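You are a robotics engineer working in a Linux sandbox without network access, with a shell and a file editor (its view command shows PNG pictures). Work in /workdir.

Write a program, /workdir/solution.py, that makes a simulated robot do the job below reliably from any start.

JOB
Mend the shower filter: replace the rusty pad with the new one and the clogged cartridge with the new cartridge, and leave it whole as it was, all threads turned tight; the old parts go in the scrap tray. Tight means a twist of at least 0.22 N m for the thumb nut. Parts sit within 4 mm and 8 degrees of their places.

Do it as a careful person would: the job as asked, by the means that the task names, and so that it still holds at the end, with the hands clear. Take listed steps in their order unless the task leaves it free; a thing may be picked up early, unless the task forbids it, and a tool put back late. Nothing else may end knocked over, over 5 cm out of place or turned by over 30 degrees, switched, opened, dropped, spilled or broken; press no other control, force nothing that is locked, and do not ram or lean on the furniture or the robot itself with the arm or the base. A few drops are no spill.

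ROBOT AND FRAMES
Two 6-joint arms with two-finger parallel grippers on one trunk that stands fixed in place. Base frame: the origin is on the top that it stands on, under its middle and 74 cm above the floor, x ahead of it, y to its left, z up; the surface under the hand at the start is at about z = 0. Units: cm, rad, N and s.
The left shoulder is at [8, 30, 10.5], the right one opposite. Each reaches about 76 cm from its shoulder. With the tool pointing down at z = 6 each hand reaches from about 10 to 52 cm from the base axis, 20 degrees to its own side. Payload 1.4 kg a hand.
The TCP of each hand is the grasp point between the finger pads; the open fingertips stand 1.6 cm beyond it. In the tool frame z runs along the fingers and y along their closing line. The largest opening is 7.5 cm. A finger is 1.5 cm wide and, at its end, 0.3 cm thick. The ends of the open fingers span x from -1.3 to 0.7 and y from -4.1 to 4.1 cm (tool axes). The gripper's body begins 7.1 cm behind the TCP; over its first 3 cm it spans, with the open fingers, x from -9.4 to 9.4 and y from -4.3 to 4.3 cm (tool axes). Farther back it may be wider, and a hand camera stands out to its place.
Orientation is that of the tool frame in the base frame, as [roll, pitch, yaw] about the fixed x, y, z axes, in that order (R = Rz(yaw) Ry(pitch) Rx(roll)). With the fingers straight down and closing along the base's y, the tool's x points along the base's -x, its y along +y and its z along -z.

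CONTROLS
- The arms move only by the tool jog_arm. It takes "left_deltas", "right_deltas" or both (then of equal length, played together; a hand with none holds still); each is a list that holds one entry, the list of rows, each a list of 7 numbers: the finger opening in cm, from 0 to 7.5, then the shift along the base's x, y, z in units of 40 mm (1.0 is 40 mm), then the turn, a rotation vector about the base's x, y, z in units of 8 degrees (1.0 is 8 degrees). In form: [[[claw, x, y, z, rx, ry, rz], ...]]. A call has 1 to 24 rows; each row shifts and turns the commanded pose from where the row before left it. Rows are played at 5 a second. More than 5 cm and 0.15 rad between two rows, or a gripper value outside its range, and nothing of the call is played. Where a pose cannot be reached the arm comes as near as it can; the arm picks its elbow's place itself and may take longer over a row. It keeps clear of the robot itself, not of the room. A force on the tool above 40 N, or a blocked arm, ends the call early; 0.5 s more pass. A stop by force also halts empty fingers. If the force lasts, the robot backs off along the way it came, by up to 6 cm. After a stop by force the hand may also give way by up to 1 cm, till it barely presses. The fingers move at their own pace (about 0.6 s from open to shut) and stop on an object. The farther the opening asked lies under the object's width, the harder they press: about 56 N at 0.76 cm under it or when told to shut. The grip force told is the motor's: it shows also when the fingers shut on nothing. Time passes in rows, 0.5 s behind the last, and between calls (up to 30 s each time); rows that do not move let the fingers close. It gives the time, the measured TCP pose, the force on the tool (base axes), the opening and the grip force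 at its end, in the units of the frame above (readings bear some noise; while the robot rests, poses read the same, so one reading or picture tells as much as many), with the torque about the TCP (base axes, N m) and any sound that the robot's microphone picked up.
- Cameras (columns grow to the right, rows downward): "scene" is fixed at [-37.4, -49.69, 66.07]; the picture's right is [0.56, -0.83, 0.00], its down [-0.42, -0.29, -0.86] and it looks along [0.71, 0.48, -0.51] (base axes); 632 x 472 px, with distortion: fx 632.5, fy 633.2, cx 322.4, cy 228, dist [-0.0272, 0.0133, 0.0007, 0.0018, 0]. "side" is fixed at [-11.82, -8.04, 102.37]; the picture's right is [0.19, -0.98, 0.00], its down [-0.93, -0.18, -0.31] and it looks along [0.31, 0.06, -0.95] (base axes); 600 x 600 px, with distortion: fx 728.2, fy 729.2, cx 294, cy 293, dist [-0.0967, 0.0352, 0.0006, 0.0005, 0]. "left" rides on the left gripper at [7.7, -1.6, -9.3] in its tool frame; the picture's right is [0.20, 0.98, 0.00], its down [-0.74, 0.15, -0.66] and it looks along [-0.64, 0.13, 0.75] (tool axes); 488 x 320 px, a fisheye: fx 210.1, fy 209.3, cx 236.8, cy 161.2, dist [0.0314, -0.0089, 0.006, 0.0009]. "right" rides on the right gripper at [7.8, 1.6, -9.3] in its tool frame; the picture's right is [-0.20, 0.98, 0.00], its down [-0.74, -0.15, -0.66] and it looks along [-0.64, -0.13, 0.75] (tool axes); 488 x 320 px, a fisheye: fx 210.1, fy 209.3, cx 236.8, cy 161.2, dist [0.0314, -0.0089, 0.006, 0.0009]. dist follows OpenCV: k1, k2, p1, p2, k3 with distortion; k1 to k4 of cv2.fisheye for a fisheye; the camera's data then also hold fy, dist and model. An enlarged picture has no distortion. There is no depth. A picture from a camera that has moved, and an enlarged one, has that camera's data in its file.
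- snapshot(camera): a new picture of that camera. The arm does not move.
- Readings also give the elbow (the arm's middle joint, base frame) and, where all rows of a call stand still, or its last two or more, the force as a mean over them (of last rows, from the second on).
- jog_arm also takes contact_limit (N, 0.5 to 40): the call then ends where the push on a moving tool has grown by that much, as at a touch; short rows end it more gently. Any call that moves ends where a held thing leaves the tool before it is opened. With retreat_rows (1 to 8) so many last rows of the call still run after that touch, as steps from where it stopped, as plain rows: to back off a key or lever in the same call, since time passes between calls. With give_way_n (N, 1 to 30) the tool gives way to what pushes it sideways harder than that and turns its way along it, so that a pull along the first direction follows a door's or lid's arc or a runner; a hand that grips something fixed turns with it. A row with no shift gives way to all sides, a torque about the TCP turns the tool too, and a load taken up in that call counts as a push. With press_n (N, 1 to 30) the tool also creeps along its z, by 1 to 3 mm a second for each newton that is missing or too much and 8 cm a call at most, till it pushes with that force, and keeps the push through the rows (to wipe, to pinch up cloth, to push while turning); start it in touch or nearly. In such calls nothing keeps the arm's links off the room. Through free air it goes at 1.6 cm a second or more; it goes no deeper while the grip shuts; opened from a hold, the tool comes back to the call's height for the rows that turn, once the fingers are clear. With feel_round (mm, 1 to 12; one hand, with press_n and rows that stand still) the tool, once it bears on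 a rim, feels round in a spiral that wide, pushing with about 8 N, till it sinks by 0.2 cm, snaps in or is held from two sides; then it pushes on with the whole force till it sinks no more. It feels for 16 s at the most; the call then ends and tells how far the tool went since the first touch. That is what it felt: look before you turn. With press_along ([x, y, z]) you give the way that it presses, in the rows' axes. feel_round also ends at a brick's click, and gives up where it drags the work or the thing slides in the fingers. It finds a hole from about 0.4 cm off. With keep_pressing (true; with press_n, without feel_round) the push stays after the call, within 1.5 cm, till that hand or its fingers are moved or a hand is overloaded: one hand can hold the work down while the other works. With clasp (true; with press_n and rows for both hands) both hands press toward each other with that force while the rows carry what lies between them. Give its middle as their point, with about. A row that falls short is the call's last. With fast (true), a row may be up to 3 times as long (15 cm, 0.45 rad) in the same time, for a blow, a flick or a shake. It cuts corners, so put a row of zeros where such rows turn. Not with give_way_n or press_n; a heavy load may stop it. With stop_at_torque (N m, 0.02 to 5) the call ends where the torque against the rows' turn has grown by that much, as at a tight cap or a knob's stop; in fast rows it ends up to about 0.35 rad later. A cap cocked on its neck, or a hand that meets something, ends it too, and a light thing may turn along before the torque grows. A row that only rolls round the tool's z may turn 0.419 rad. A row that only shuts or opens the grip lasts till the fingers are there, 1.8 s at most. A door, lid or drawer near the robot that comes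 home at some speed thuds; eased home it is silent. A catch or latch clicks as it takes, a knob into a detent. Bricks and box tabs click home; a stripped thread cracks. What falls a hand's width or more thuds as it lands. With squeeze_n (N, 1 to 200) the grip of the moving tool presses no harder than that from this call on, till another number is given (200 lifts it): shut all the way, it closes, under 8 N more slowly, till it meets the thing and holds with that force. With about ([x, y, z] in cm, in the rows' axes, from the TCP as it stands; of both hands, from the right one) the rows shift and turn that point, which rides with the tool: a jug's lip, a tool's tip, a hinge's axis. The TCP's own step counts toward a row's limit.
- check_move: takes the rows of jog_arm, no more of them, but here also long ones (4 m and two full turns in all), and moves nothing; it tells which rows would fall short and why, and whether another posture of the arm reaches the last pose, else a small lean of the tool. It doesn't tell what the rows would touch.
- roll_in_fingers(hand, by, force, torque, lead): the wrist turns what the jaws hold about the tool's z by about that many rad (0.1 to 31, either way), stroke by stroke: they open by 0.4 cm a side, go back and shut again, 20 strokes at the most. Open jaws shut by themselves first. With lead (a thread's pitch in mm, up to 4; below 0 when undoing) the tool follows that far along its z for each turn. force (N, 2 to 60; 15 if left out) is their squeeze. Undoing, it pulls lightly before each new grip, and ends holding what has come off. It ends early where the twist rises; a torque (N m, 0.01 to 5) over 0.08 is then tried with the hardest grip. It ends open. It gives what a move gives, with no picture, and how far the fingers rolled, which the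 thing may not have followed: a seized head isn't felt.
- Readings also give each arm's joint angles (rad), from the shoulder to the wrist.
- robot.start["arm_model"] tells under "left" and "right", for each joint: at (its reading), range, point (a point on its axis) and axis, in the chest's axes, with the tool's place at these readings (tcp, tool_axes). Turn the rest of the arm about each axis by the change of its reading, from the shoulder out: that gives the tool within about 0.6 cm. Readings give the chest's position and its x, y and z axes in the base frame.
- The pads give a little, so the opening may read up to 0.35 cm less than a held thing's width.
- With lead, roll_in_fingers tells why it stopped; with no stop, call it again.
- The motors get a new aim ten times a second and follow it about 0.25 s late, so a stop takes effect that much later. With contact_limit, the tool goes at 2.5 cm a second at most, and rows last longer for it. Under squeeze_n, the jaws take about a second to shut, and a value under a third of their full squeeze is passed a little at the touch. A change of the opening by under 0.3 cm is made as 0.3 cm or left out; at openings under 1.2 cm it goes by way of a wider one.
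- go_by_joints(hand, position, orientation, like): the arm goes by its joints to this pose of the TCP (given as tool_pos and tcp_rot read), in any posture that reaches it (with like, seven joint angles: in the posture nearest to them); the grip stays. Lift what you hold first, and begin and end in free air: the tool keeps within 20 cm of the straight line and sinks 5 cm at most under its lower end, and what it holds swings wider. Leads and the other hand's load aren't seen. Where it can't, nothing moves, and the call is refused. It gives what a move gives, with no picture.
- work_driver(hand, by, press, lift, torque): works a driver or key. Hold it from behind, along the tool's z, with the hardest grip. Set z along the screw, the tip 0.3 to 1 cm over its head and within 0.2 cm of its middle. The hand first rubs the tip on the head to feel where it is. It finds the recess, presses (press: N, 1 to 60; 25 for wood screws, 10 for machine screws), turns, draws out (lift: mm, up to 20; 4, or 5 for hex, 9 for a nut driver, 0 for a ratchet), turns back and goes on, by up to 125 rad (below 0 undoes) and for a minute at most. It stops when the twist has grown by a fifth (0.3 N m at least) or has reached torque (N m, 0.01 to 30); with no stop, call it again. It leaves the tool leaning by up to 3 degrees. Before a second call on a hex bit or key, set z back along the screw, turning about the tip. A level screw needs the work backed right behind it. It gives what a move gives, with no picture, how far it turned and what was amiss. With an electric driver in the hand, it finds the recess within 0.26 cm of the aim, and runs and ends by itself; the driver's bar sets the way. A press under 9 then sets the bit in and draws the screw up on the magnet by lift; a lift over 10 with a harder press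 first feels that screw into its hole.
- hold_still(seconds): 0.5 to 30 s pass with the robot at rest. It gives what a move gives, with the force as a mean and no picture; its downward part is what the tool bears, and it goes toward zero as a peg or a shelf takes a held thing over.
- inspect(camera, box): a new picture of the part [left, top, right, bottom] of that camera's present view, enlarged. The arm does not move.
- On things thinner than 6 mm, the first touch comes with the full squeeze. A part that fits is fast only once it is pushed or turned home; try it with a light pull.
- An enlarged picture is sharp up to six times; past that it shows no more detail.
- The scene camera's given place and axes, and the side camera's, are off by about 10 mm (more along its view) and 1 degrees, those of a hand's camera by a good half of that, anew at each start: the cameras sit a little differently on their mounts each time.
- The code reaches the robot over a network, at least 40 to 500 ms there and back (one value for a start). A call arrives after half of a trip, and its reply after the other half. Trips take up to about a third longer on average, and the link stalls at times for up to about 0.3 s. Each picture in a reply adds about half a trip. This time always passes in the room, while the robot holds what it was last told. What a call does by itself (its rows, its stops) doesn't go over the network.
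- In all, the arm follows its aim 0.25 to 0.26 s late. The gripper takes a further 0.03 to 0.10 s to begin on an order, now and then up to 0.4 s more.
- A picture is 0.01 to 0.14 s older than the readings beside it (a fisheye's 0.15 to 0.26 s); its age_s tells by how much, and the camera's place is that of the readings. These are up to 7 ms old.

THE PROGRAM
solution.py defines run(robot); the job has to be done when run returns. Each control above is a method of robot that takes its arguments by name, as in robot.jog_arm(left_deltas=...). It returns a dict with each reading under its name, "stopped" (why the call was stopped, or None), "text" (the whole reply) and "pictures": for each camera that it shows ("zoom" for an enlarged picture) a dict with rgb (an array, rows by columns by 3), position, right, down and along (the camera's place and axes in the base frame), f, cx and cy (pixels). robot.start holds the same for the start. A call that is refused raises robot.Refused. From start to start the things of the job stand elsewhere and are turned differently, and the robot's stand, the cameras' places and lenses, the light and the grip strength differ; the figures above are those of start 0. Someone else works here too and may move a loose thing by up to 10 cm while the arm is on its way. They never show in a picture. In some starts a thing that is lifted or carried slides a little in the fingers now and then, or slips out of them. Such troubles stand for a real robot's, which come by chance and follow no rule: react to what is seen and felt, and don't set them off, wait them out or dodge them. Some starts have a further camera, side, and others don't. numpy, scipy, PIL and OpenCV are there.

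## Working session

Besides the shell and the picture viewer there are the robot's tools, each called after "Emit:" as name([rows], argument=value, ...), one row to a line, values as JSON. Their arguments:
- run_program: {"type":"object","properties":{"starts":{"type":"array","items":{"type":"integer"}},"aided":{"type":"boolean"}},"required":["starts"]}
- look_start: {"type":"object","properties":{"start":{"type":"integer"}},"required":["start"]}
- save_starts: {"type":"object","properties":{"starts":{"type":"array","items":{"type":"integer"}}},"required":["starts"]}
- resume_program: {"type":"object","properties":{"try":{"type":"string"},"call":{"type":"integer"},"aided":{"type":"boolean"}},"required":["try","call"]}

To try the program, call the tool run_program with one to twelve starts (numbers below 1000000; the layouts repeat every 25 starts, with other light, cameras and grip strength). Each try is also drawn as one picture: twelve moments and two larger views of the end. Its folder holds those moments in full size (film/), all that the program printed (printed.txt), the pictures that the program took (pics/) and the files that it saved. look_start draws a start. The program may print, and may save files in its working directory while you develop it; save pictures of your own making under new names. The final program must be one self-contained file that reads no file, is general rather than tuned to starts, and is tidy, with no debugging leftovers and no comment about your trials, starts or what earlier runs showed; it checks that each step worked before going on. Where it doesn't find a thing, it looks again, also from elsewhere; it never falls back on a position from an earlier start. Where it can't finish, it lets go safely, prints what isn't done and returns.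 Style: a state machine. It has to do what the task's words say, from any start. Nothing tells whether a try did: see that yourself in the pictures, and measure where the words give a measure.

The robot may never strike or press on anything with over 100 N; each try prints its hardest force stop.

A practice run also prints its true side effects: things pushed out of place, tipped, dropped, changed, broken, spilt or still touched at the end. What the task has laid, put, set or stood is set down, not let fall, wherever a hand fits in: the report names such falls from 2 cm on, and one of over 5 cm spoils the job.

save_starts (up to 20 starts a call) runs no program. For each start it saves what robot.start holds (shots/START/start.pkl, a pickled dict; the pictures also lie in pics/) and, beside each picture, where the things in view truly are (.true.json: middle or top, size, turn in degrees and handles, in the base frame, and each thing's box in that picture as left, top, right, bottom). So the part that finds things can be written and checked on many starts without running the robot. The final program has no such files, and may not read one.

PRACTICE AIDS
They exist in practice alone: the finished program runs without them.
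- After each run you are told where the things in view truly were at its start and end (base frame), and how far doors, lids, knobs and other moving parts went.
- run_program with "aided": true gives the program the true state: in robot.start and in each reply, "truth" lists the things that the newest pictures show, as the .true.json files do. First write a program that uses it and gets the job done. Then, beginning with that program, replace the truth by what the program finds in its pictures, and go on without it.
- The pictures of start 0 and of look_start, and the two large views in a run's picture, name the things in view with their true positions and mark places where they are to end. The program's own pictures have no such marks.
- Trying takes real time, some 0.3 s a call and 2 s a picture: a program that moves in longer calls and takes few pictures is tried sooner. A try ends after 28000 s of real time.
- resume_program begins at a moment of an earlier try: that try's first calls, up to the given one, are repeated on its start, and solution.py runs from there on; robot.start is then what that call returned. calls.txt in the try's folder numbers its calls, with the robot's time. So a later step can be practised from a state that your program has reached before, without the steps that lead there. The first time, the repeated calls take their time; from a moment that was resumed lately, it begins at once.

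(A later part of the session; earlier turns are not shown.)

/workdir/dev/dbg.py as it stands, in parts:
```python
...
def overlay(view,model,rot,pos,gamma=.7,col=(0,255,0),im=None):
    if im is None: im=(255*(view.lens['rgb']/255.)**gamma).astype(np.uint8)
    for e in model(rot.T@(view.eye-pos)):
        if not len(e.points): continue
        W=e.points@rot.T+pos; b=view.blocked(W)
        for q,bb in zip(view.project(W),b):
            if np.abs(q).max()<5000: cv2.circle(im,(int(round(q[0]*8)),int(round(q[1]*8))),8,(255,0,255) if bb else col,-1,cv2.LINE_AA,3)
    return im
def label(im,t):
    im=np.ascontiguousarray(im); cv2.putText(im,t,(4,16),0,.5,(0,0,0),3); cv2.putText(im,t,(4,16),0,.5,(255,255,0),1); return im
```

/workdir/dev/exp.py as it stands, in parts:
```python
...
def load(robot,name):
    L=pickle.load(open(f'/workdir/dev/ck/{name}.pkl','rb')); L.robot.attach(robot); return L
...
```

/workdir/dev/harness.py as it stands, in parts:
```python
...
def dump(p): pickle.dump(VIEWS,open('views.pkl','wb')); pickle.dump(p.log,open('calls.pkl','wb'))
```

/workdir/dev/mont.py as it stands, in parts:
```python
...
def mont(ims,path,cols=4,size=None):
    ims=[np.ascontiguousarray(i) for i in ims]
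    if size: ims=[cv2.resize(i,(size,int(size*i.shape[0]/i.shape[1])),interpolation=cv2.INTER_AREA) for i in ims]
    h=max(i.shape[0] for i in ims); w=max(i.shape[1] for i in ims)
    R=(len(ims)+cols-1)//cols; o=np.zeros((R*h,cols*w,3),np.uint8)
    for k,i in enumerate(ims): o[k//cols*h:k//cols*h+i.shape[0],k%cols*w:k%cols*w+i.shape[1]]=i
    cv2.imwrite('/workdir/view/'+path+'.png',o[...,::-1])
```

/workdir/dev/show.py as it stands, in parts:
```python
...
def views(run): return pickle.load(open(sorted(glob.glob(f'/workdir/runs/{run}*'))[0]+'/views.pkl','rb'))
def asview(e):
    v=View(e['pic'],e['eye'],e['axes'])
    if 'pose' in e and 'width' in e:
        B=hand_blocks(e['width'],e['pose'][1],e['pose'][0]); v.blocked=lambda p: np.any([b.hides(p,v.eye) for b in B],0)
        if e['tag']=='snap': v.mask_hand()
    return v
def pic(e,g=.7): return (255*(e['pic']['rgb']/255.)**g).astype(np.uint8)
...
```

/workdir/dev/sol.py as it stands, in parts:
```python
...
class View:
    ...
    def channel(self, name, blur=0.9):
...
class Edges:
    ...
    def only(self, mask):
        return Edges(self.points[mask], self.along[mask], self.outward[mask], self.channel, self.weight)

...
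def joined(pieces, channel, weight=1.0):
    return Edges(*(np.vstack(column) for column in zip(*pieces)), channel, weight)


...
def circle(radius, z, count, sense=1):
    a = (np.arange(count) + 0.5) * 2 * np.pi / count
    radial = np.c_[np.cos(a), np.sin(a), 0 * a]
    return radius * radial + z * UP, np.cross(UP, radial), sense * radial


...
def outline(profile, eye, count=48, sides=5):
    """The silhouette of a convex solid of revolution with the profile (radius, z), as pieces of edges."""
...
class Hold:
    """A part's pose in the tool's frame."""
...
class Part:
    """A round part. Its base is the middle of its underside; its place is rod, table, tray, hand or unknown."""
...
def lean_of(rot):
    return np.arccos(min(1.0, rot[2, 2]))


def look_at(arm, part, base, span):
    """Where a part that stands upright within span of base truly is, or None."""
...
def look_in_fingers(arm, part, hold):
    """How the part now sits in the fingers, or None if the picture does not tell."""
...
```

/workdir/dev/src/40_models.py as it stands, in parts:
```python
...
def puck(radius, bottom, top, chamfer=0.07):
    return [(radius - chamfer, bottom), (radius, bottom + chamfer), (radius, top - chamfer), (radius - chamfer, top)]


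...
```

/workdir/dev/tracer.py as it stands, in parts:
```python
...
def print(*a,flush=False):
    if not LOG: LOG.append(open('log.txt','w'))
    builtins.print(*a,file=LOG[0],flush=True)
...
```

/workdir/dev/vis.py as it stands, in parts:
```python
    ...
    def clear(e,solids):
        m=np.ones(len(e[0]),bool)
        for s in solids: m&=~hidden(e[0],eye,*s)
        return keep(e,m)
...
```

```bash
cd /workdir/dev && cat src/80_job.py; cat tracer.py devsol.py
```

```text
# ---------------------------------------------------------------- the job

TIGHT = 0.45                # N m beyond the joints' friction, with a good margin over what is asked
TIGHT_ENOUGH = 0.33         # where the fingers slip on the nut before that
MOST_SETBACKS, MOST_STEPS = 15, 400
AIMS = np.vstack([np.zeros(3), np.zeros(3), circle(0.2, 0, 5)[0], circle(0.38, 0, 8)[0]])


class Job:
    """The state machine. Each state is a method that does one step, checks it and returns the next state."""

    def __init__(self, robot):
        self.robot, self.bench = robot, Bench(robot)
        self.planner = Planner(self.bench)
        self.nut, ring, self.bell, disc, old_cartridge, old_pad, new_pad, new_cartridge = self.bench.parts
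        self.scrap = [old_cartridge, old_pad]
        self.wanted = [new_pad, new_cartridge, disc, self.bell, ring, self.nut]
        self.stage, self.move, self.tight, self.setbacks, self.steps = self.calibrate, None, False, 0, 0

    def attempt(self, state):
        try:
            return state()
        except (Trouble, self.robot.Refused, ValueError) as trouble:
            print(f"{state.__name__}: {trouble}")
            self.setbacks += 1
            return self.recover

    def step(self, state):
        self.steps += 1
        return self.give_up() if self.setbacks > MOST_SETBACKS or self.steps > MOST_STEPS else self.attempt(state)

    # ---- getting to know the bench

    def calibrate(self):
        bench = self.bench
        for arm in bench.arms:
            for stance in (REST, *LOOKOUTS[:3]):
                bench.go(arm, stance)
                if bench.sight_fingers(arm):
                    break
            else:
                raise Trouble(f"the {arm.side} camera does not make out its fingers")
        bench.find_filter()
        for arm in bench.arms:
            bench.make_way(arm)
            bench.sight_all_round(arm, 3, careful=True)
        bench.fix_site()
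        self.stage = self.survey
        return self.survey

    def survey(self):
        self.bench.survey()
        self.stage = self.refine
        return self.refine

    def refine(self):
        """Calibrates the arms in the postures in which they will work at the rod."""
        bench = self.bench
        bench.survey()
        for arm in bench.arms:
            bench.make_way(arm)
            bench.sight_all_round(arm, 4)
            for stance in self.planner.working_stances(arm):
                arm.travel_to(stance)
                bench.sight_filter(arm)
        bench.search_tray()
        self.planner.keep_room_for(self.bell)
        self.stage = self.choose
        return self.choose

    # ---- what comes next

    def next_step(self):
        """The part that is to be moved next and its goal, as they follow from where the parts are."""
        stack = [part for part in self.bench.parts if part.place == "rod"]
        stack.sort(key=lambda part: part.seat + part.height)
        for part in self.scrap:
            if part.place not in ("rod", "tray"):
                return part, "tray"
        if stack != self.wanted[:len(stack)]:
            return stack[-1], "tray" if stack[-1] in self.scrap else "table"
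        if len(stack) < len(self.wanted):
            return self.wanted[len(stack)], "rod"
        return (None, None) if self.tight else (self.nut, "table")

    def choose(self):
        self.move = None
        if self.bench.missing():
            return self.find
        part, goal = self.next_step()
        if part is None:
            return self.finish
        self.move = self.planner.move(part, goal)
        if self.move is None:
            part.place = "rod" if part.place == "rod" else "unknown"
            raise Trouble(f"neither hand gets the {part.name} to the {goal}")
        return self.take

    def find(self):
        for part in self.bench.parts:
            if part.place == "unknown" and part.base is not None:
                self.bench.search_near(part)
        self.bench.survey()
        return self.choose

    # ---- taking a part

    def take(self):
        part, arm, hold = self.move.part, self.move.arm, self.move.hold
        yaw, hover = self.planner.best_yaw(arm, part, hold, part.base, part.place), part.hover(part.place)
        self.bench.make_way(arm)
        arm.grip(part.opening)
        arm.travel(*hold.tool(arm, part.base + hover * UP, yaw))
        if part.place == "rod":
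            arm.settle(*hold.tool(arm, part.base + hover * UP, yaw), 0.25, 2)
            arm.lower(*hold.tool(arm, part.base + 0.25 * UP, yaw))
            if part is self.nut:
                return self.unscrew
        for rise, span in ((hover, 2.5), (0.25, 0.7)) if part.place != "rod" else ():
            arm.lower(*hold.tool(arm, part.base + rise * UP, yaw))
            seen = look_at(arm, part, part.base, span)
            if seen is None or length(seen - part.base) > span + 0.2:
                self.withdraw()
                part.base, part.place = (part.base, "unknown") if seen is None else (seen, part.place)
                return self.choose
            part.base = seen
            arm.line(*hold.tool(arm, seen + rise * UP, yaw), rest=0)
        self.close(part.base, yaw, part.squeeze)
        return self.lift

    def close(self, base, yaw, squeeze):
        """Shuts the fingers on the part that stands on base."""
        part, arm, hold = self.move.part, self.move.arm, self.move.hold
        arm.settle(*hold.tool(arm, base, yaw), 0.14, 3)
        arm.grip(0, squeeze)
        if not -(1.3 if part.soft else 0.45) < arm.width - 2 * part.radius < 0.3:
            part.place = "unknown"
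            raise Trouble(f"the fingers shut to {arm.width:.1f} cm, which is not on the {part.name}")

    def bear(self, hold):
        self.move.hold, arm = hold, self.move.arm
        arm.load, arm.load_width = self.move.part.balls(hold), arm.width

    def lift(self):
        part, arm, hold = self.move.part, self.move.arm, self.move.hold
        pos, rot = arm.pose()
        if part is not self.nut or part.place != "rod":
            hold = Hold(hold.rot, rot.T @ (part.base - pos) * [1, 0, 1])
        self.bear(hold)
        clear = part.base[2] + (3 if part.place == "table" else part.hover(part.place))
        part.place = "hand"
        for _ in range(8):
            if self.held_base()[2] > clear - 0.3:
                return self.thread if self.move.goal == "rod" else self.set_down
            height = arm.pose()[0][2] + min(4.0, clear + 0.2 - self.held_base()[2])
            arm.reach_for(at_height(pos, height), rot, step=1.5)
        raise Trouble(f"the {part.name} does not come free")

    def held_base(self):
        pos, rot = self.move.arm.pose()
        return pos + rot @ self.move.hold.pos

    def tool_for(self, base):
        """The tool's pose at which the held part stands upright on base."""
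        return self.move.hold.tool(self.move.arm, base, self.move.yaw)

    def measure(self):
        """Sees how the part sits in the fingers; tells whether the picture showed it."""
        hold = look_in_fingers(self.move.arm, self.move.part, self.move.hold)
        if hold is not None:
            self.bear(hold)
        return hold is not None

    def withdraw(self):
        """Takes the hand, full or empty, straight up till it is clear of the place where it worked."""
        part, base = self.move.part, self.held_base()
        at_rod = length(base - self.bench.on_rod(base[2])) < 2
        clear = part.seat + part.hover("rod") if at_rod else part.hover("tray" if self.bench.in_tray(base) else "table")
        if base[2] < clear:
            self.move.arm.rise(clear + 0.4 - base[2], step=2.0)

    # ---- setting it down

    def set_down(self):
        move, part, arm = self.move, self.move.part, self.move.arm
        move.yaw = self.planner.best_yaw(arm, part, move.hold, move.target, move.goal)
        self.hover_over_target()
        if move.goal == "tray":
            shift = self.bench.tray_shift(arm)
            if length(shift) > 1.2:
                self.planner.redirect(move, "tray")
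                return self.set_down
            move.target = move.target + shift
            self.hover_over_target()
        self.measure()
        arm.lower(*self.tool_for(move.target + 1.4 * UP))
        arm.settle(*self.tool_for(move.target + 1.4 * UP), 0.2, 2)
        if not arm.touch_down(3.0):
            raise Trouble(f"the {part.name} finds nothing to stand on")
        self.release(move.goal)
        seen = look_at(arm, part, part.base, 1.0)
        part.base, part.place = (part.base, "unknown") if seen is None else (seen, part.place)
        return self.choose

    def hover_over_target(self):
        move = self.move
        self.bench.make_way(move.arm)
        move.arm.travel(*self.tool_for(move.target + move.part.hover(move.goal) * UP))

    def release(self, place):
        part, arm = self.move.part, self.move.arm
        part.base, part.place = self.held_base(), place
        arm.grip(part.opening)
        self.withdraw()

    def lay_aside(self):
        """Sends the held part to the table, where it will be taken anew."""
        self.withdraw()
        self.measure()
        self.planner.redirect(self.move, "table")
        return self.set_down

    # ---- putting it on the rod

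    def thread(self):
        move, part, arm = self.move, self.move.part, self.move.arm
        move.yaw = self.planner.best_yaw(arm, part, move.hold, self.bench.on_rod(part.seat), "rod")
        arm.travel(*self.planner.beside_rod(move))
        if not self.measure():
            raise Trouble(f"the {part.name} does not show in the fingers")
        self.check_hold()
        arm.reach_for(*self.tool_for(self.bench.on_rod(TIP + 1.2)))
        for gate in part.gates:
            self.pass_gate(gate)
        return self.screw if part is self.nut else self.seat

    def check_hold(self):
        part, grasp, hold = self.move.part, self.move.grasp, self.move.hold
        slid = grasp.rot.T @ (hold.pos + part.grip * (hold.rot - grasp.rot)[:, 2] - grasp.pos)
        if lean_of(grasp.rot.T @ hold.rot) > deg(12) or abs(slid[0]) > 1.0 or slid[2] > part.grip + 0.8:
            raise Trouble(f"the {part.name} has slid too far in the fingers")

    def pass_gate(self, gate):
        """Gets the part's base past a height at which it may catch, aiming ever farther round the rod's axis."""
        part, arm = self.move.part, self.move.arm
        for aim in AIMS:
            for rise in (0.9, 0.65, 0.4):
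                arm.reach_for(*self.tool_for(self.bench.on_rod(gate + rise) + aim), step=1.5, rest=2)
            for _ in range(3):
                miss = at_height(self.bench.on_rod(0) + aim - self.held_base(), 0)
                if length(miss) > 0.07:
                    arm.shift(miss, rest=2)
            arm.rise(gate - 1.0 - self.held_base()[2], step=0.4, rest=2)
            if part is not self.bell:
                self.measure()
            if self.on_thread() if part is self.nut else self.held_base()[2] < gate - 0.5:
                return
            arm.rise(1.8)
            if part is not self.bell:
                self.measure()
                self.check_hold()
        raise Trouble(f"the {part.name} does not go on the rod")

    def on_thread(self):
        """Tries the nut from side to side; on the rod's end it does not follow."""
        arm, places = self.move.arm, []
        if self.held_base()[2] > TIP + 0.05:
            return False
        arm.rise(0.3, rest=0)
        side = unit(at_height(arm.pose()[1][:, 1], 0))
        for way in (0.7, -1.4, 0.7):
            arm.shift(way * side, rest=2)
            places.append(self.held_base() @ side)
        return np.ptp(places) < 0.7

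    def seat(self):
        part, arm = self.move.part, self.move.arm
        if self.held_base()[2] > part.seat + 1.2:
            arm.lower(*self.tool_for(self.bench.on_rod(part.seat + 1.0)))
        arm.touch_down(self.held_base()[2] - part.seat + 0.6)
        if self.held_base()[2] > part.seat + 0.7:
            raise Trouble(f"the {part.name} does not reach its seat")
        self.release("rod")
        if not self.bench.find_on_rod(arm, part):
            part.place = "unknown"
        return self.choose

    # ---- the nut

    def grip_nut(self, yaw, squeeze):
        arm = self.move.arm
        arm.grip(2 * self.nut.radius + 1.2)
        arm.swing(self.nut.base, yaw, rest=0)
        self.close(self.nut.base, yaw, squeeze)

    def turn_nut(self, yaw, **options):
        """Turns the nut till the hand is at this yaw, and reckons how high it then stands on its thread."""
        arm, nut = self.move.arm, self.nut
        before = arm.yaw_at(nut.base)
        stopped = arm.swing(nut.base, yaw, rest=2, **options)
        height = nut.base[2] + PITCH * (arm.yaw_at(nut.base) - before) / deg(360)
        nut.base = self.bench.on_rod(np.clip(height, nut.seat, nut.seat + NUT_TRAVEL))
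        return stopped

    def unscrew(self):
        """Turns the nut back stroke by stroke, pulling lightly in the later ones, until it comes along."""
        arm, nut = self.move.arm, self.nut
        stroke, self.tight = self.planner.stroke(arm, nut, self.move.hold), False
        for count in range(int(deg(9 * 360) / stroke.span)):
            self.grip_nut(stroke.low, HARDEST if count < 2 else nut.squeeze)
            before, pull = arm.pose()[0][2], 0.6 * (nut.base[2] > nut.seat + NUT_TRAVEL / 2)
            self.turn_nut(stroke.high, rise=pull)
            if pull and arm.pose()[0][2] - before > 0.35:
                arm.swing(nut.base, stroke.entry, rise=0.8)
                return self.lift
            if pull:
                arm.rise(-0.55, rest=0)
        raise Trouble("the thumb nut does not come off")

    def screw(self):
        """Runs the nut down stroke by stroke, and tightens it wherever the twist rises."""
        arm, nut = self.move.arm, self.nut
        stroke = self.planner.stroke(arm, nut, self.move.hold)
        nut.base = self.bench.on_rod(nut.seat + NUT_TRAVEL)
        self.turn_nut(stroke.low, rise=-0.2)
        nut.place, self.move.hold = "rod", self.move.grasp
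        idle, enough = [arm.torque[2]], TIGHT
        for count in range(int(deg(10 * 360) / stroke.span)):
            self.grip_nut(stroke.high, nut.squeeze)
            if count < 3:
                arm.rise(-0.15, rest=0)
            if not self.turn_nut(stroke.low, stop_at_torque=0.2) and arm.torque[2] < np.median(idle) + 0.2:
                idle.append(arm.torque[2])
                continue
            twist = self.tighten(stroke, np.median(idle))
            if twist > enough:
                return self.leave_nut
            enough = TIGHT_ENOUGH if twist > 0.2 else enough
        raise Trouble("the thumb nut does not get tight")

    def tighten(self, stroke, idle):
        """Turns on in small steps with the hardest grip; returns the highest twist that lasted through two."""
        arm, axis, twists = self.move.arm, self.nut.base, [0.0, 0.0]
        self.grip_nut(stroke.high, HARDEST)
        while arm.yaw_at(axis) > stroke.low and len(twists) < 25 and min(twists[-2:]) < TIGHT:
            self.turn_nut(arm.yaw_at(axis) - deg(3))
            twists.append(arm.torque[2] - idle)
            if len(twists) > 7 and max(twists) < 0.12:
                break
        self.turn_nut(arm.yaw_at(axis) + deg(3))
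        return np.minimum(twists[1:], twists[:-1]).max()

    def leave_nut(self):
        """Lets go, and makes sure that the nut got tight on its seat and not on the way there."""
        arm, nut = self.move.arm, self.nut
        reckoned = nut.base[2]
        arm.grip(nut.opening)
        arm.swing(nut.base, self.planner.stroke(arm, nut, self.move.hold).entry)
        self.withdraw()
        if not self.bench.find_on_rod(arm, nut):
            self.bench.search_near(nut)
        if max(reckoned, nut.base[2]) > nut.seat + 0.45:
            raise Trouble("the thumb nut is tight before it is down")
        self.tight = True
        return self.choose

    # ---- setbacks, and the end

    def recover(self):
        """Frees the hand, and goes on from what is then known."""
        if self.move is not None:
            part, arm = self.move.part, self.move.arm
            if len(arm.load):
                return self.lay_aside
            if part.place == "hand":
                part.base, part.place = self.held_base(), "unknown"
            arm.grip(part.opening)
            self.withdraw()
            self.move = None
        return self.stage

    def finish(self):
        for arm in self.bench.arms:
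            self.bench.go(arm, REST)
        print("The filter is mended.")
        return None

    def give_up(self):
        """Puts down what is held, clears the hands as far as that works, and tells what is left to do."""
        state = self.recover
        for _ in range(6):
            if state != self.stage:
                state = self.attempt(state)
        for arm in self.bench.arms:
            self.attempt(lambda: self.bench.go(arm, REST))
        left = [f"the {part.name} is not in the scrap tray" for part in self.scrap if part.place != "tray"]
        left += [f"the {part.name} is not on the rod" for part in self.wanted if part.place != "rod"]
        print("Not done: " + "; ".join(left + ["the thumb nut is not tightened"] * (not self.tight)) + ".")
        return None


def run(robot):
    job = Job(robot)
    state = job.calibrate
    while state is not None:
        state = job.step(state)
"""dev wrapper: logs looks and states, keeps views, pickles the job at each state"""
from harness import *
import harness, sol, time
from sol import *
np.set_printoptions(precision=2,suppress=True,linewidth=220)
P=None; JOB=None; MAXSET=5
import builtins
LOG=[]
def print(*a,flush=False):
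    if not LOG: LOG.append(open('log.txt','w'))
    builtins.print(*a,file=LOG[0],flush=True)
def both(*a): print(*a); builtins.print(*a)
sol.print=lambda *a: both('!!',P.n,*a)
def T(n):
    t=P.truth.get(n) if P else None
    return t
def tinfo(n,base=None,h=0):
    t=T(n)
    if t is None: return ''
    c=np.array(t['centre'],float)
    return ' | true %s tilt %s'%(c,t['tilt'])+('' if base is None else ' err %s'%(base+h/2*UP-c))
_fit=sol.fit_edges; FITS=[]
def fit_edges(view,model,*a,**k):
    f=_fit(view,model,*a,**k); FITS.append((view,model,f)); return f
sol.fit_edges=fit_edges
def bestfit():
    return max(FITS,key=lambda x:x[2].score) if FITS else None
def store(tag,**k):
    b=bestfit()
    if b is None: return '-'
    v,m,f=b; keep(v,tag,rot=f.rot,pos=f.pos,n=P.n,truth={a:dict(t) for a,t in P.truth.items()},**k)
    return 'v%d %.2f/%d'%(len(harness.VIEWS)-1,f.score,f.count)
_look_at=sol.look_at
def look_at(arm,part,base,span,*a,**k):
    FITS.clear(); r=_look_at(arm,part,base,span,*a,**k); s=store('at '+part.name,name=part.name,base=np.array(base),span=span,pose=arm.pose(),width=arm.width)
    print('   look',arm.side[0],part.name,s,'NONE' if r is None else 'at %s moved %s'%(r,r-base),tinfo(part.name,r,part.height)); return r
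sol.look_at=look_at
_lif=sol.look_in_fingers
def look_in_fingers(arm,part,hold):
    FITS.clear(); r=_lif(arm,part,hold); pos,rot=arm.pose(); s=store('in '+part.name,name=part.name,hold=(hold.rot,hold.pos),pose=(pos,rot),width=arm.width)
    h=r or hold; c=pos+rot@(h.pos+part.height/2*h.rot[:,2])
    print('   hand',arm.side[0],part.name,s,'NONE' if r is None else 'shift %s turn %s'%(hold.rot.T@(r.pos-hold.pos),np.degrees(turn_of(hold.rot.T@r.rot))[:2]),'w',arm.width,tinfo(part.name,c)); return r
sol.look_in_fingers=look_in_fingers
def wrapm(cls,name,after):
    f=getattr(cls,name)
    def g(self,*a,**k):
        FITS.clear(); r=f(self,*a,**k); after(self,r,*a,**k); return r
    g.__name__=name; setattr(cls,name,g)
def st(arm):
    s=arm.stance(*arm.pose()); return '(%.0f,%.0f,%.0f,%.0f,%.0f)'%(np.degrees(s[0]),s[1],s[2],np.degrees(s[3]),np.degrees(s[4]))
def _sf(b,r,arm,site=None):
    x=bestfit(); s=store('filter')
    print('   sight',arm.side[0],st(arm),s,r,'tip off mm',None if b.site is None else (x[2].pos+16*x[2].rot[:,2]-b.on_rod(16))*10,np.round(x[2].shares,2))
wrapm(Bench,'sight_filter',_sf)
wrapm(Bench,'sight_fingers',lambda b,r,arm: print('   fingers',arm.side[0],store('fingers'),r))
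_fs=sol.find_square
def find_square(view,model,*a):
    FITS.clear(); r=_fs(view,model,*a)
    if FITS: print('   square',model.__name__,store(model.__name__),None if r is None else table_pose(r),[(round(f.score,2),f.count) for v,m,f in FITS],tinfo('leaflet' if 'leaf' in model.__name__ else 'scrap tray'))
    return r
sol.find_square=find_square
wrapm(Arm,'touch_down',lambda arm,r,d: print('   touch',r,'base',JOB.held_base(),'F',arm.force,'w',arm.width))
_snap=Arm.snapshot
def snapshot(arm):
    v=_snap(arm); keep(v,'snap',n=P.n,truth={a:dict(t) for a,t in P.truth.items()},pose=arm.pose(),width=arm.width); print('   snap',arm.side[0],st(arm),'v%d'%(len(harness.VIEWS)-1)); return v
Arm.snapshot=snapshot
_jog=Arm.jog
def jog(arm,rows,**k):
    r=_jog(arm,rows,**k)
    if r: print('   STOP',arm.side[0],P.n,r,st(arm))
    t=P.last['text']
    for l in t.split('\n'):
        if not l.startswith(('t:','left','right','chest')): print('   TEXT',P.n,l[:200])
    return r
Arm.jog=jog
_swing=Arm.swing; SW=[]
def swing(arm,axis,yaw,rise=0.0,**k):
    z=arm.pose()[0][2]; y=arm.yaw_at(axis); r=_swing(arm,axis,yaw,rise,**k)
    if arm.claw==0: SW.append('%.0f/%.2f/%.2f'%(np.degrees(arm.yaw_at(axis)-y),arm.pose()[0][2]-z,arm.torque[2])+('!' if r else ''))
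    return r
Arm.swing=swing
_rise=Arm.rise
def rise(arm,h,**k):
    p=arm.pose()[0]; r=_rise(arm,h,**k)
    if len(arm.load) and h<-.7: print('   sink %.2f'%h,'did',arm.pose()[0]-p,'base-rod',JOB.held_base()-JOB.bench.on_rod(0),'F',arm.force)
    return r
Arm.rise=rise
wrapm(Job,'on_thread',lambda j,r: print('   on_thread',r,'base',j.held_base()-j.bench.on_rod(0)))
wrapm(Job,'tighten',lambda j,r,*a: print('   tighten %.2f'%r,'idle %.2f'%a[1],'w',j.move.arm.width,'nut z %.2f'%j.nut.base[2]))
wrapm(Bench,'tray_shift',lambda b,r,*a: print('   tray_shift',r))
_lr=sol.looks_rusty
def looks_rusty(view,part,base):
    r=_lr(view,part,base); print('   rusty',part.name,r); return r
sol.looks_rusty=looks_rusty
_lower=Arm.lower
def lower(arm,pos,rot):
    r=_lower(arm,pos,rot)
    if len(arm.load): print('   lowered, off',arm.pose()[0]-pos,'F',arm.force,'w',arm.width)
    return r
Arm.lower=lower
_shift=Arm.shift
def shift(arm,way,**k):
    p=arm.pose()[0]; r=_shift(arm,way,**k)
    if way[2]==0 and length(way)>.5: print('   shift',way,'did',arm.pose()[0]-p,'F',arm.force)
    return r
Arm.shift=shift
def drive(robot,ck=None,stop=None,first=None):
    global P,JOB
    LOG.clear(); harness.VIEWS.clear()
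    if ck:
        JOB,name=pickle.load(open(ck,'rb')); P=JOB.robot; P.attach(robot); state=getattr(JOB,first or name)
    else:
        P=Proxy(robot); JOB=Job(P); state=JOB.calibrate
    t0=time.time(); c0=time.process_time(); print('clock',time.strftime('%H:%M:%S'))
    try:
        while state is not None:
            m=JOB.move; name=state.__name__
            if name!='choose':
                print('[%d t%.0f real%.0f cpu%.0f] %s'%(P.n,P.last['t'],time.time()-t0,time.process_time()-c0,name),*([m.part.name,m.arm.side,'%s>%s'%(m.part.place,m.goal),m.target,'tilt %.0f'%np.degrees(np.arctan2(m.grasp.rot[2,0],-m.grasp.rot[2,2]))] if name=='take' else []),flush=True)
            pickle.dump((JOB,name),open('ck_%04d_%s.pkl'%(P.n,name),'wb'))
            if stop and stop(JOB,name): break
            if JOB.setbacks>MAXSET: break
            state=JOB.step(state)
            if SW: print('   swings',' '.join(SW),tinfo('thumb nut')); SW.clear()
            if name in('calibrate',): print('   site',JOB.bench.site,tinfo('filter bell'))
        both('end: calls',P.n,'t',P.last['t'],'real %.0f cpu %.0f'%(time.time()-t0,time.process_time()-c0),'setbacks',JOB.setbacks)
    except Exception: both(traceback.format_exc())
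    finally: dump(P)
import sys; sys.path.insert(0,'/workdir/dev')
import tracer
def run(robot): tracer.drive(robot)
```

```bash
cd /workdir/dev && cat b4.py show.py dbg.py mont.py harness.py | cut -c1-260; ls /workdir/runs | tr '\n' ' '; du -sh /workdir/runs; df -h /workdir | tail -1
```

```text
from show import *
def new(eye,count=48):
    top = joined(outline(puck(2.55, 0, 10.15), eye, count, 0), "tint")
    wall = joined([rim(2.92, 0, eye, count, True), *flanks(2.88, 1, 9, eye, count // 4)], "dark")
    return [wall, joined([rim(2.55, 0, eye, count, True)], "tint"), top.only(top.points[:, 2] > 5)]
def new2(eye,count=48):
    top = joined(outline(puck(2.55, 0, 10.15), eye, count, 0), "tint")
    wall = joined([rim(2.92, 0, eye, count, True), *flanks(2.88, 1, 9, eye, count // 4)], "dark",.5)
    return [wall, joined([rim(2.55, 0, eye, count, True),*flanks(2.86, 1, 9, eye, count // 4)], "tint"), top.only(top.points[:, 2] > 5)]
class A:
    def __init__(s,e): s.v=asview(e); s.e=e; s.width=e['width']
    def zoom(s,*a): return s.v
    def pose(s): return s.e['pose']
FS=[]; _f=sol.fit_edges
def fe(*a,**k): f=_f(*a,**k); FS.append(f); return f
sol.fit_edges=fe
for d in sorted(glob.glob('../runs/02[5-9]*')):
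    try: V=pickle.load(open(d+'/views.pkl','rb'))
    except Exception: continue
    for i,e in enumerate(V):
        if e['tag'] not in('at filter bell','in filter bell'): continue
        out=[]; t=e['truth'].get('filter bell'); c=np.array(t['centre']) if t else np.zeros(3)
        for m in (bell_model,new,new2):
            part=Part("filter bell", m, 2.9, 10.2, 4.0, 5.5, 25,(),()); FS.clear()
            if e['tag'][:2]=='at': look_at(A(e),part,e['base'],e['span'])
            else: look_in_fingers(A(e),part,Hold(*e['hold']))
            f=max(FS,key=lambda f:f.score); out.append('%.2f/%d %s %.0f'%(f.score,f.count,f.pos+5.1*f.rot[:,2]-c,np.degrees(lean_of(f.rot))))
        print(d[8:],i,e['tag'][:2],'%.0f'%c[2],' | '.join(out))
import sys,glob; from harness import *; from sol import *; from mont import mont
def views(run): return pickle.load(open(sorted(glob.glob(f'/workdir/runs/{run}*'))[0]+'/views.pkl','rb'))
def asview(e):
    v=View(e['pic'],e['eye'],e['axes'])
    if 'pose' in e and 'width' in e:
        B=hand_blocks(e['width'],e['pose'][1],e['pose'][0]); v.blocked=lambda p: np.any([b.hides(p,v.eye) for b in B],0)
        if e['tag']=='snap': v.mask_hand()
    return v
def pic(e,g=.7): return (255*(e['pic']['rgb']/255.)**g).astype(np.uint8)
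if __name__=='__main__':
    V=views(sys.argv[1]); sel=eval('V[%s]'%sys.argv[2]) if len(sys.argv)>2 else V
    mont([label(overlay(asview(e),whole_filter_model,e['fit'].rot,e['fit'].pos) if e['tag']=='filter' else pic(e),e['tag']) for e in sel],'a',int(sys.argv[3]) if len(sys.argv)>3 else 4,int(sys.argv[4]) if len(sys.argv)>4 else 320)
import numpy as np, cv2
def overlay(view,model,rot,pos,gamma=.7,col=(0,255,0),im=None):
    if im is None: im=(255*(view.lens['rgb']/255.)**gamma).astype(np.uint8)
    for e in model(rot.T@(view.eye-pos)):
        if not len(e.points): continue
        W=e.points@rot.T+pos; b=view.blocked(W)
        for q,bb in zip(view.project(W),b):
            if np.abs(q).max()<5000: cv2.circle(im,(int(round(q[0]*8)),int(round(q[1]*8))),8,(255,0,255) if bb else col,-1,cv2.LINE_AA,3)
    return im
def label(im,t):
    im=np.ascontiguousarray(im); cv2.putText(im,t,(4,16),0,.5,(0,0,0),3); cv2.putText(im,t,(4,16),0,.5,(255,255,0),1); return im
import cv2,numpy as np
def mont(ims,path,cols=4,size=None):
    ims=[np.ascontiguousarray(i) for i in ims]
    if size: ims=[cv2.resize(i,(size,int(size*i.shape[0]/i.shape[1])),interpolation=cv2.INTER_AREA) for i in ims]
    h=max(i.shape[0] for i in ims); w=max(i.shape[1] for i in ims)
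    R=(len(ims)+cols-1)//cols; o=np.zeros((R*h,cols*w,3),np.uint8)
    for k,i in enumerate(ims): o[k//cols*h:k//cols*h+i.shape[0],k%cols*w:k%cols*w+i.shape[1]]=i
    cv2.imwrite('/workdir/view/'+path+'.png',o[...,::-1])
"""dev harness: logging proxy, checkpoints, overlays"""
import sys,pickle,os,time,traceback; sys.path.insert(0,'/workdir/dev')
import numpy as np, cv2
import sol
from dbg import *
np.set_printoptions(precision=2,suppress=True,linewidth=220)
class Proxy:
    def __init__(s,robot): s.r=robot; s.start=robot.start; s.Refused=robot.Refused; s.n=0; s.log=[]; s.truth={}; s.last=robot.start; s.see(robot.start)
    def see(s,r):
        t=r.get('truth')
        if t:
            for x in (t if isinstance(t,list) else t.values()):
                if isinstance(x,dict) and 'centre' in x: s.truth[x['name']]=x
    def __getstate__(s): return dict(n=s.n,truth=s.truth)
    def __setstate__(s,d): s.__dict__.update(d)
    def attach(s,robot): s.r=robot; s.start=robot.start; s.Refused=robot.Refused; s.log=[]; s.last=robot.start
    def __getattr__(s,name):
        if name.startswith('_') or name in ('r','log','start'): raise AttributeError(name)
        f=getattr(s.r,name)
        def call(**k):
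            r=f(**k); s.n+=1; s.see(r); s.last=r if 't' in r else s.last
            s.log.append((s.n,name,k,{a:b for a,b in r.items() if a!='pictures'}))
            return r
        return call
    def T(s,n): return np.array(s.truth[n]['centre'],float)
VIEWS=[]
def keep(view,tag,**k): VIEWS.append(dict(pic=view.lens,eye=view.eye,axes=view.axes,tag=tag,**k))
def dump(p): pickle.dump(VIEWS,open('views.pkl','wb')); pickle.dump(p.log,open('calls.pkl','wb'))
003_start0 004_start0 005_start0 006_start0 007_start0 007_start16 007_start9 008_start0 009_start0 010_start0 011_start0 012_start0 013_start0 014_start0 015_start0 016_start0 017_start0 018_start0 019_start0 020_start0 021_start0 022_start0 023_start1 023_start10 023_start12 023_start13 023_start17 023_start2 023_start20 023_start22 023_start23 023_start29 023_start6 023_start9 024_start0 025_start0 026_start0 026_start1 027_start2 028_start0 029_start0 029_start1 029_start10 029_start2 029_start3 029_start5 030_start1 030_start11 030_start13 030_start14 030_start15 030_start17 030_start18 030_start2 030_start4 030_start5 030_start7 030_start8 3.7G	/workdir/runs
/dev/vda        252G  5.2G   76G   7% /
```

```bash
cd /workdir/dev && cat > b7.py <<'EOF'
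from show import *
ims=[]; ALL=[]
for d in sorted(glob.glob('../runs/029*')+glob.glob('../runs/030*')):
    try: V=pickle.load(open(d+'/views.pkl','rb'))
    except Exception: continue
    S=[dict(e,run=d[8:],i=i) for i,e in enumerate(V) if e['tag'] in('at filter bell','in filter bell')]
    if len(S)>14: S=S[:14]
    ALL+=S
    print(d[8:],[(e['i'],e['tag'][:2],round(e['truth']['filter bell']['centre'][2]),e.get('span')) for e in S])
pickle.dump(ALL,open('/tmp/bells.pkl','wb'))
EOF
python3 b7.py | cut -c1-260
```

```text
029_start0 [(54, 'in', 13, None), (55, 'at', 5, 1.0), (90, 'at', 5, 2.5), (91, 'at', 5, 0.7), (92, 'in', 23, None), (93, 'at', 9, 0.5)]
029_start1 []
029_start10 [(70, 'in', 13, None), (71, 'at', 5, 1.0), (101, 'at', 5, 2.5), (102, 'at', 5, 0.7), (103, 'in', 23, None), (104, 'at', 9, 0.5)]
029_start2 [(39, 'in', 12, None), (40, 'at', 5, 1.0)]
029_start3 [(45, 'in', 12, None), (46, 'at', 5, 1.0), (83, 'at', 5, 2.5), (84, 'at', 5, 0.7), (90, 'at', 5, 1.2), (91, 'at', 5, 2.5), (92, 'at', 5, 0.7), (93, 'in', 23, None), (94, 'at', 9, 0.5)]
029_start5 []
030_start1 [(44, 'in', 12, None), (45, 'at', 5, 1.0), (85, 'at', 5, 2.5), (86, 'at', 5, 0.7), (87, 'in', 22, None), (88, 'at', 9, 0.5)]
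030_start11 [(51, 'in', 12, None), (52, 'at', 5, 1.0), (89, 'at', 5, 2.5), (90, 'at', 5, 0.7), (91, 'in', 23, None), (92, 'at', 9, 0.5)]
030_start13 [(52, 'at', 3, 1.2), (57, 'at', 3, 1.2), (65, 'at', 3, 1.2), (71, 'at', 3, 1.2), (84, 'at', 3, 1.2), (89, 'at', 3, 1.2), (97, 'at', 3, 1.2), (103, 'at', 3, 1.2), (110, 'at', 3, 1.2), (117, 'at', 3, 1.2), (122, 'at', 3, 1.2), (130, 'at', 3, 1.2), (1
030_start14 [(49, 'in', 12, None), (50, 'at', 5, 1.0), (80, 'at', 5, 2.5), (81, 'at', 5, 0.7), (82, 'in', 23, None), (83, 'at', 9, 0.5)]
030_start15 [(39, 'in', 12, None), (40, 'at', 5, 1.0), (91, 'at', 5, 2.5), (92, 'at', 5, 0.7), (93, 'in', 23, None), (94, 'at', 9, 0.5)]
030_start17 [(47, 'in', 12, None), (48, 'at', 5, 1.0), (85, 'at', 5, 2.5), (86, 'at', 5, 0.7), (87, 'in', 23, None), (88, 'at', 9, 0.5), (89, 'at', 9, 0.5)]
030_start18 [(55, 'in', 12, None), (56, 'at', 5, 1.0), (88, 'at', 5, 2.5), (89, 'at', 5, 0.7), (90, 'in', 23, None), (91, 'at', 9, 0.5)]
030_start2 [(40, 'in', 13, None), (41, 'at', 5, 1.0), (73, 'at', 5, 2.5), (75, 'at', 5, 1.2), (76, 'at', 5, 2.5), (77, 'at', 5, 0.7), (78, 'in', 23, None), (79, 'at', 9, 0.5)]
030_start4 [(50, 'in', 12, None), (51, 'at', 5, 1.0), (85, 'at', 5, 2.5), (86, 'at', 5, 0.7), (88, 'at', 5, 1.2), (89, 'at', 5, 2.5), (90, 'at', 5, 0.7), (91, 'in', 24, None), (92, 'in', 24, None), (93, 'in', 12, None), (94, 'at', 5, 1.0), (96, 'at', 5, 1.2), 
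030_start5 [(38, 'in', 12, None), (39, 'at', 5, 1.0), (98, 'at', 5, 2.5), (99, 'at', 5, 0.7), (100, 'in', 23, None), (101, 'at', 9, 0.5)]
030_start7 [(42, 'in', 12, None), (43, 'at', 5, 1.0), (77, 'at', 5, 2.5), (79, 'at', 5, 1.2), (80, 'at', 5, 2.5), (81, 'at', 5, 0.7), (82, 'in', 23, None), (83, 'in', 23, None), (84, 'in', 12, None), (85, 'at', 5, 1.0), (86, 'at', 5, 2.5), (87, 'at', 5, 0.7), 
030_start8 [(47, 'in', 12, None), (48, 'at', 5, 1.0), (50, 'at', 5, 1.2), (84, 'at', 5, 2.5), (85, 'at', 5, 0.7), (86, 'in', 23, None), (87, 'at', 9, 0.5)]
```

```bash
cd /workdir/dev && cat > b8.py <<'EOF'
from show import *
A=pickle.load(open('/tmp/bells.pkl','rb'))
def g(run,i): return [e for e in A if e['run']==run and e['i']==i][0]
sel=[g('030_start4',85),g('030_start4',86),g('030_start4',91),g('030_start2',73),g('030_start7',77),g('030_start1',86)]
ims=[]
for e in sel:
    ims.append(label(pic(e),e['run'][4:]+' %d'%e['i']))
for e in sel:
    v=asview(e); t=v.channel('tint',1.5); m=np.median(t); ims.append(np.repeat(np.clip(100+(t-m)*6,0,255).astype(np.uint8)[...,None],3,2))
mont(ims[:3]+ims[6:9]+ims[3:6]+ims[9:],'a',6,260)
EOF
python3 b8.py
```

```text
(no output)
```

View /workdir/view/a.png

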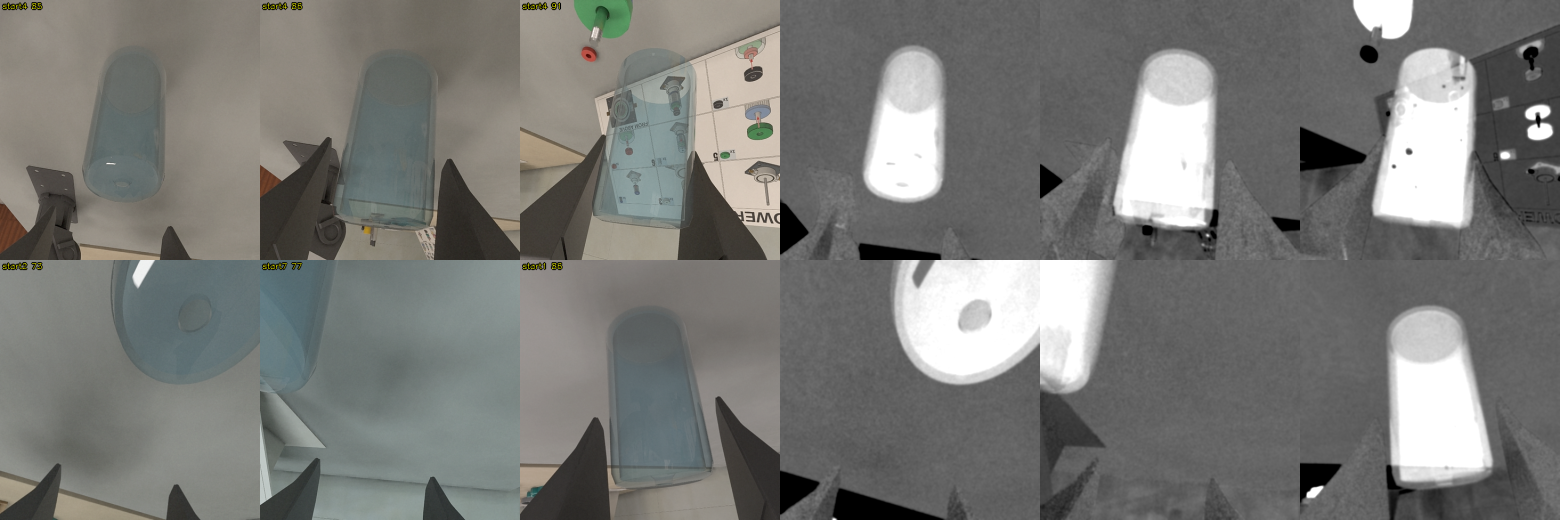

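```bash
cd /workdir/dev && cat > b9.py <<'EOF'
from show import *
A=pickle.load(open('/tmp/bells.pkl','rb'))
def mk(R=2.88,H=10.2,c=.33,r=2.55,h=9.9,z0=0.0):
    def model(eye,count=48):
        cavity=joined(outline(puck(r,-0.07,h),eye,count,count//6),"tint")
        points,along,outward=circle(r,z0,count,-1)
        inner=((((eye-points)*outward).sum(1)<0)==(eye[2]<0))
        mouth=joined([(points,along,outward)],"tint").only(inner)
        return [joined(outline([(R,z0),(R,H-c),(R-c,H)],eye,count,count//6),"tint"),cavity.only(cavity.points[:,2]>0.1),mouth]
    return model
class Ar:
    def __init__(s,e): s.v=asview(e); s.e=e; s.width=e['width']
    def zoom(s,*a): return s.v
    def pose(s): return s.e['pose']
FS=[]; _f=sol.fit_edges
def fe(*a,**k): f=_f(*a,**k); FS.append(f); return f
sol.fit_edges=fe
def run(e,m,hm=None):
    part=Part("filter bell", m, 2.9, 10.2, 4.0, 5.5, 25,(),(),held_model=hm); FS.clear()
    if e['tag'][:2]=='at': look_at(Ar(e),part,e['base'],e['span'])
    else: look_in_fingers(Ar(e),part,Hold(*e['hold']))
    return max(FS,key=lambda f:f.score)
if __name__=='__main__':
  ims=[]
  for e in A:
    if e['run']=='030_start13': continue
    c=np.array(e['truth']['filter bell']['centre']); out=[]
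    for m,hm in((bell_model,held_bell_model),(mk(),None)):
        f=run(e,m,hm); out.append('%.2f/%d %s %.0f'%(f.score,f.count,f.pos+5.1*f.rot[:,2]-c,np.degrees(lean_of(f.rot))))
    if e['run'] in('030_start4','030_start2','030_start7','030_start1'): print(e['run'][4:],e['i'],e['tag'][:2],'%.0f'%c[2],' | '.join(out),np.round(f.shares,2))
    if (e['run'],e['i']) in(('030_start4',85),('030_start4',86),('030_start4',91),('030_start1',86),('030_start1',87),('030_start1',88)): ims.append(overlay(asview(e),m,f.rot,f.pos))
  mont(ims,'a',3,480)
EOF
python3 b9.py
```

```text
start1 44 in 12 0.91/67 [ 0.04 -0.52  0.1 ] 2 | 0.56/133 [ 0.05 -0.62 -0.08] 3 [0.56 0.44 0.74]
start1 45 at 5 0.76/93 [-0.06 -0.5   0.12] 1 | 0.35/133 [-0.15 -0.51  0.33] 1 [0.27 0.49 0.33]
start1 85 at 5 0.78/93 [ 0.02 -0.53  0.13] 1 | 0.61/133 [ 0.05 -0.58 -0.04] 1 [0.76 0.51 0.41]
start1 86 at 5 0.84/93 [ 0.08 -0.57  0.25] 1 | 0.44/133 [ 0.16 -0.68  0.02] 1 [0.49 0.56 0.15]
start1 87 in 22 0.90/69 [ 0.79 -0.35 -0.07] 0 | 0.44/133 [ 0.81 -0.41 -0.19] 1 [0.48 0.21 0.74]
start1 88 at 9 0.68/53 [ 0.5  -0.46  0.14] 0 | 0.24/114 [ 0.6  -0.57  0.01] 0 [0.34 0.19 0.14]
start2 40 in 13 0.88/69 [1.62 0.1  0.03] 1 | 0.58/133 [ 1.69  0.05 -0.17] 2 [0.56 0.51 0.74]
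start2 41 at 5 0.61/93 [ 1.78  0.1  -0.08] 0 | 0.33/132 [1.65 0.12 0.15] 1 [0.27 0.42 0.3 ]
start2 73 at 5 0.05/92 [ 4.16 -5.57 -0.09] 0 | 0.03/134 [ 4.45 -5.02 -0.18] 0 [0.05 0.   0.04]
start2 75 at 5 0.74/93 [1.62 0.09 0.06] 0 | 0.50/133 [ 1.62  0.07 -0.09] 1 [0.57 0.44 0.41]
start2 76 at 5 0.80/93 [1.69 0.11 0.02] 0 | 0.55/132 [ 1.7   0.07 -0.13] 1 [0.66 0.42 0.48]
start2 77 at 5 0.78/93 [ 1.58  0.07 -0.02] 1 | 0.40/133 [ 1.6   0.06 -0.09] 1 [0.62 0.05 0.44]
start2 78 in 23 0.81/69 [ 1.35  0.22 -0.1 ] 2 | 0.45/129 [ 1.42  0.17 -0.28] 2 [0.46 0.35 0.59]
start2 79 at 9 0.59/58 [1.35 0.31 0.05] 0 | 0.23/116 [ 1.69  0.35 -0.11] 1 [0.11 0.4  0.19]
start4 50 in 12 0.88/69 [-0.45 -0.66  0.49] 1 | 0.63/130 [-0.44 -0.74  0.28] 2 [0.59 0.63 0.71]
start4 51 at 5 0.75/93 [-0.63 -0.76  0.6 ] 1 | 0.32/133 [-0.41 -1.03  0.67] 0 [0.25 0.51 0.19]
start4 85 at 5 0.75/93 [-0.57 -0.65  0.39] 1 | 0.39/133 [-0.62 -0.58  0.65] 1 [0.29 0.6  0.3 ]
start4 86 at 5 0.67/93 [-0.57 -1.07  0.34] 1 | 0.42/134 [-0.45 -1.24  0.55] 0 [0.5  0.44 0.19]
start4 88 at 5 0.90/79 [-0.69 -0.4   0.1 ] 1 | 0.59/102 [-0.74 -0.53 -0.16] 1 [0.73 0.46 0.44]
start4 89 at 5 0.78/90 [-0.38 -0.93 -0.07] 1 | 0.47/132 [-0.13 -1.16  0.04] 0 [0.56 0.52 0.19]
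start4 90 at 5 0.74/93 [-0.43 -1.24  0.06] 0 | 0.43/133 [-0.27 -1.63 -0.02] 0 [0.56 0.12 0.63]
start4 91 in 24 0.71/68 [-0.48 -0.35 -0.59] 5 | 0.63/131 [-0.68 -0.27 -0.29] 3 [0.64 0.52 0.75]
start4 92 in 24 0.80/70 [-0.64 -0.25 -0.26] 3 | 0.66/136 [-0.67 -0.27 -0.3 ] 3 [0.7  0.55 0.75]
start4 93 in 12 0.96/68 [-0.52 -0.24  0.33] 1 | 0.64/132 [-0.5  -0.28  0.12] 0 [0.63 0.61 0.71]
start4 94 at 5 0.30/94 [-0.83  0.44  0.73] 0 | 0.32/136 [-0.51 -0.11  0.61] 1 [0.34 0.39 0.18]
start4 96 at 5 0.80/91 [-0.22 -1.04 -0.03] 0 | 0.43/129 [-0.08 -1.13  0.2 ] 0 [0.6  0.32 0.16]
start4 97 at 5 0.74/92 [-0.48 -0.43 -0.19] 1 | 0.58/136 [-0.57 -0.27  0.18] 1 [0.7  0.5  0.43]
start4 98 at 5 0.36/94 [-0.41 -0.58 -0.11] 1 | 0.33/136 [-0.22 -0.79  0.03] 1 [0.62 0.11 0.  ]
start7 42 in 12 0.87/69 [-0.37 -0.54 -0.2 ] 0 | 0.67/133 [-0.34 -0.5  -0.28] 0 [0.65 0.65 0.74]
start7 43 at 5 0.80/71 [-0.18 -0.61 -0.48] 1 | 0.38/121 [-0.3  -0.58 -0.16] 0 [0.31 0.47 0.37]
start7 77 at 5 0.05/64 [ 4.56  2.01 -0.42] 0 | 0.02/133 [ 6.88  2.   -0.47] 0 [0.03 0.02 0.  ]
start7 79 at 5 0.68/92 [-0.43 -0.38 -0.1 ] 1 | 0.35/130 [-0.1  -0.38 -0.14] 1 [0.33 0.49 0.19]
start7 80 at 5 0.73/93 [-0.29  0.17 -0.14] 1 | 0.36/132 [ 0.03  0.33 -0.01] 0 [0.49 0.36 0.04]
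start7 81 at 5 0.58/93 [ 0.22  0.71 -0.03] 0 | 0.41/134 [ 0.27  0.42 -0.08] 1 [0.56 0.16 0.44]
start7 82 in 23 0.86/70 [-0.62 -0.01  0.08] 1 | 0.52/132 [-0.54  0.03 -0.18] 2 [0.45 0.45 0.75]
start7 83 in 23 0.83/70 [-0.61 -0.    0.05] 1 | 0.53/132 [-0.55  0.06 -0.17] 2 [0.48 0.45 0.75]
start7 84 in 12 0.83/70 [-0.94  0.11  0.03] 0 | 0.55/132 [-0.89  0.07 -0.2 ] 1 [0.53 0.45 0.71]
start7 85 at 5 0.71/93 [-1.    0.08 -0.12] 1 | 0.32/132 [-1.09  0.06  0.09] 1 [0.23 0.44 0.33]
start7 86 at 5 0.76/93 [-0.96  0.03 -0.04] 0 | 0.53/135 [-0.92 -0.01 -0.22] 1 [0.66 0.49 0.29]
start7 87 at 5 0.80/94 [-0.95  0.14  0.07] 0 | 0.39/136 [-0.87  0.04 -0.17] 1 [0.45 0.5  0.07]
start7 88 in 22 0.81/68 [-0.7  -0.1   0.11] 0 | 0.56/131 [-0.61 -0.07 -0.13] 1 [0.53 0.5  0.71]
start7 89 at 9 0.61/57 [-0.88 -0.03  0.13] 0 | 0.23/113 [-1.05 -0.23  0.06] 0 [0.19 0.3  0.19]
```

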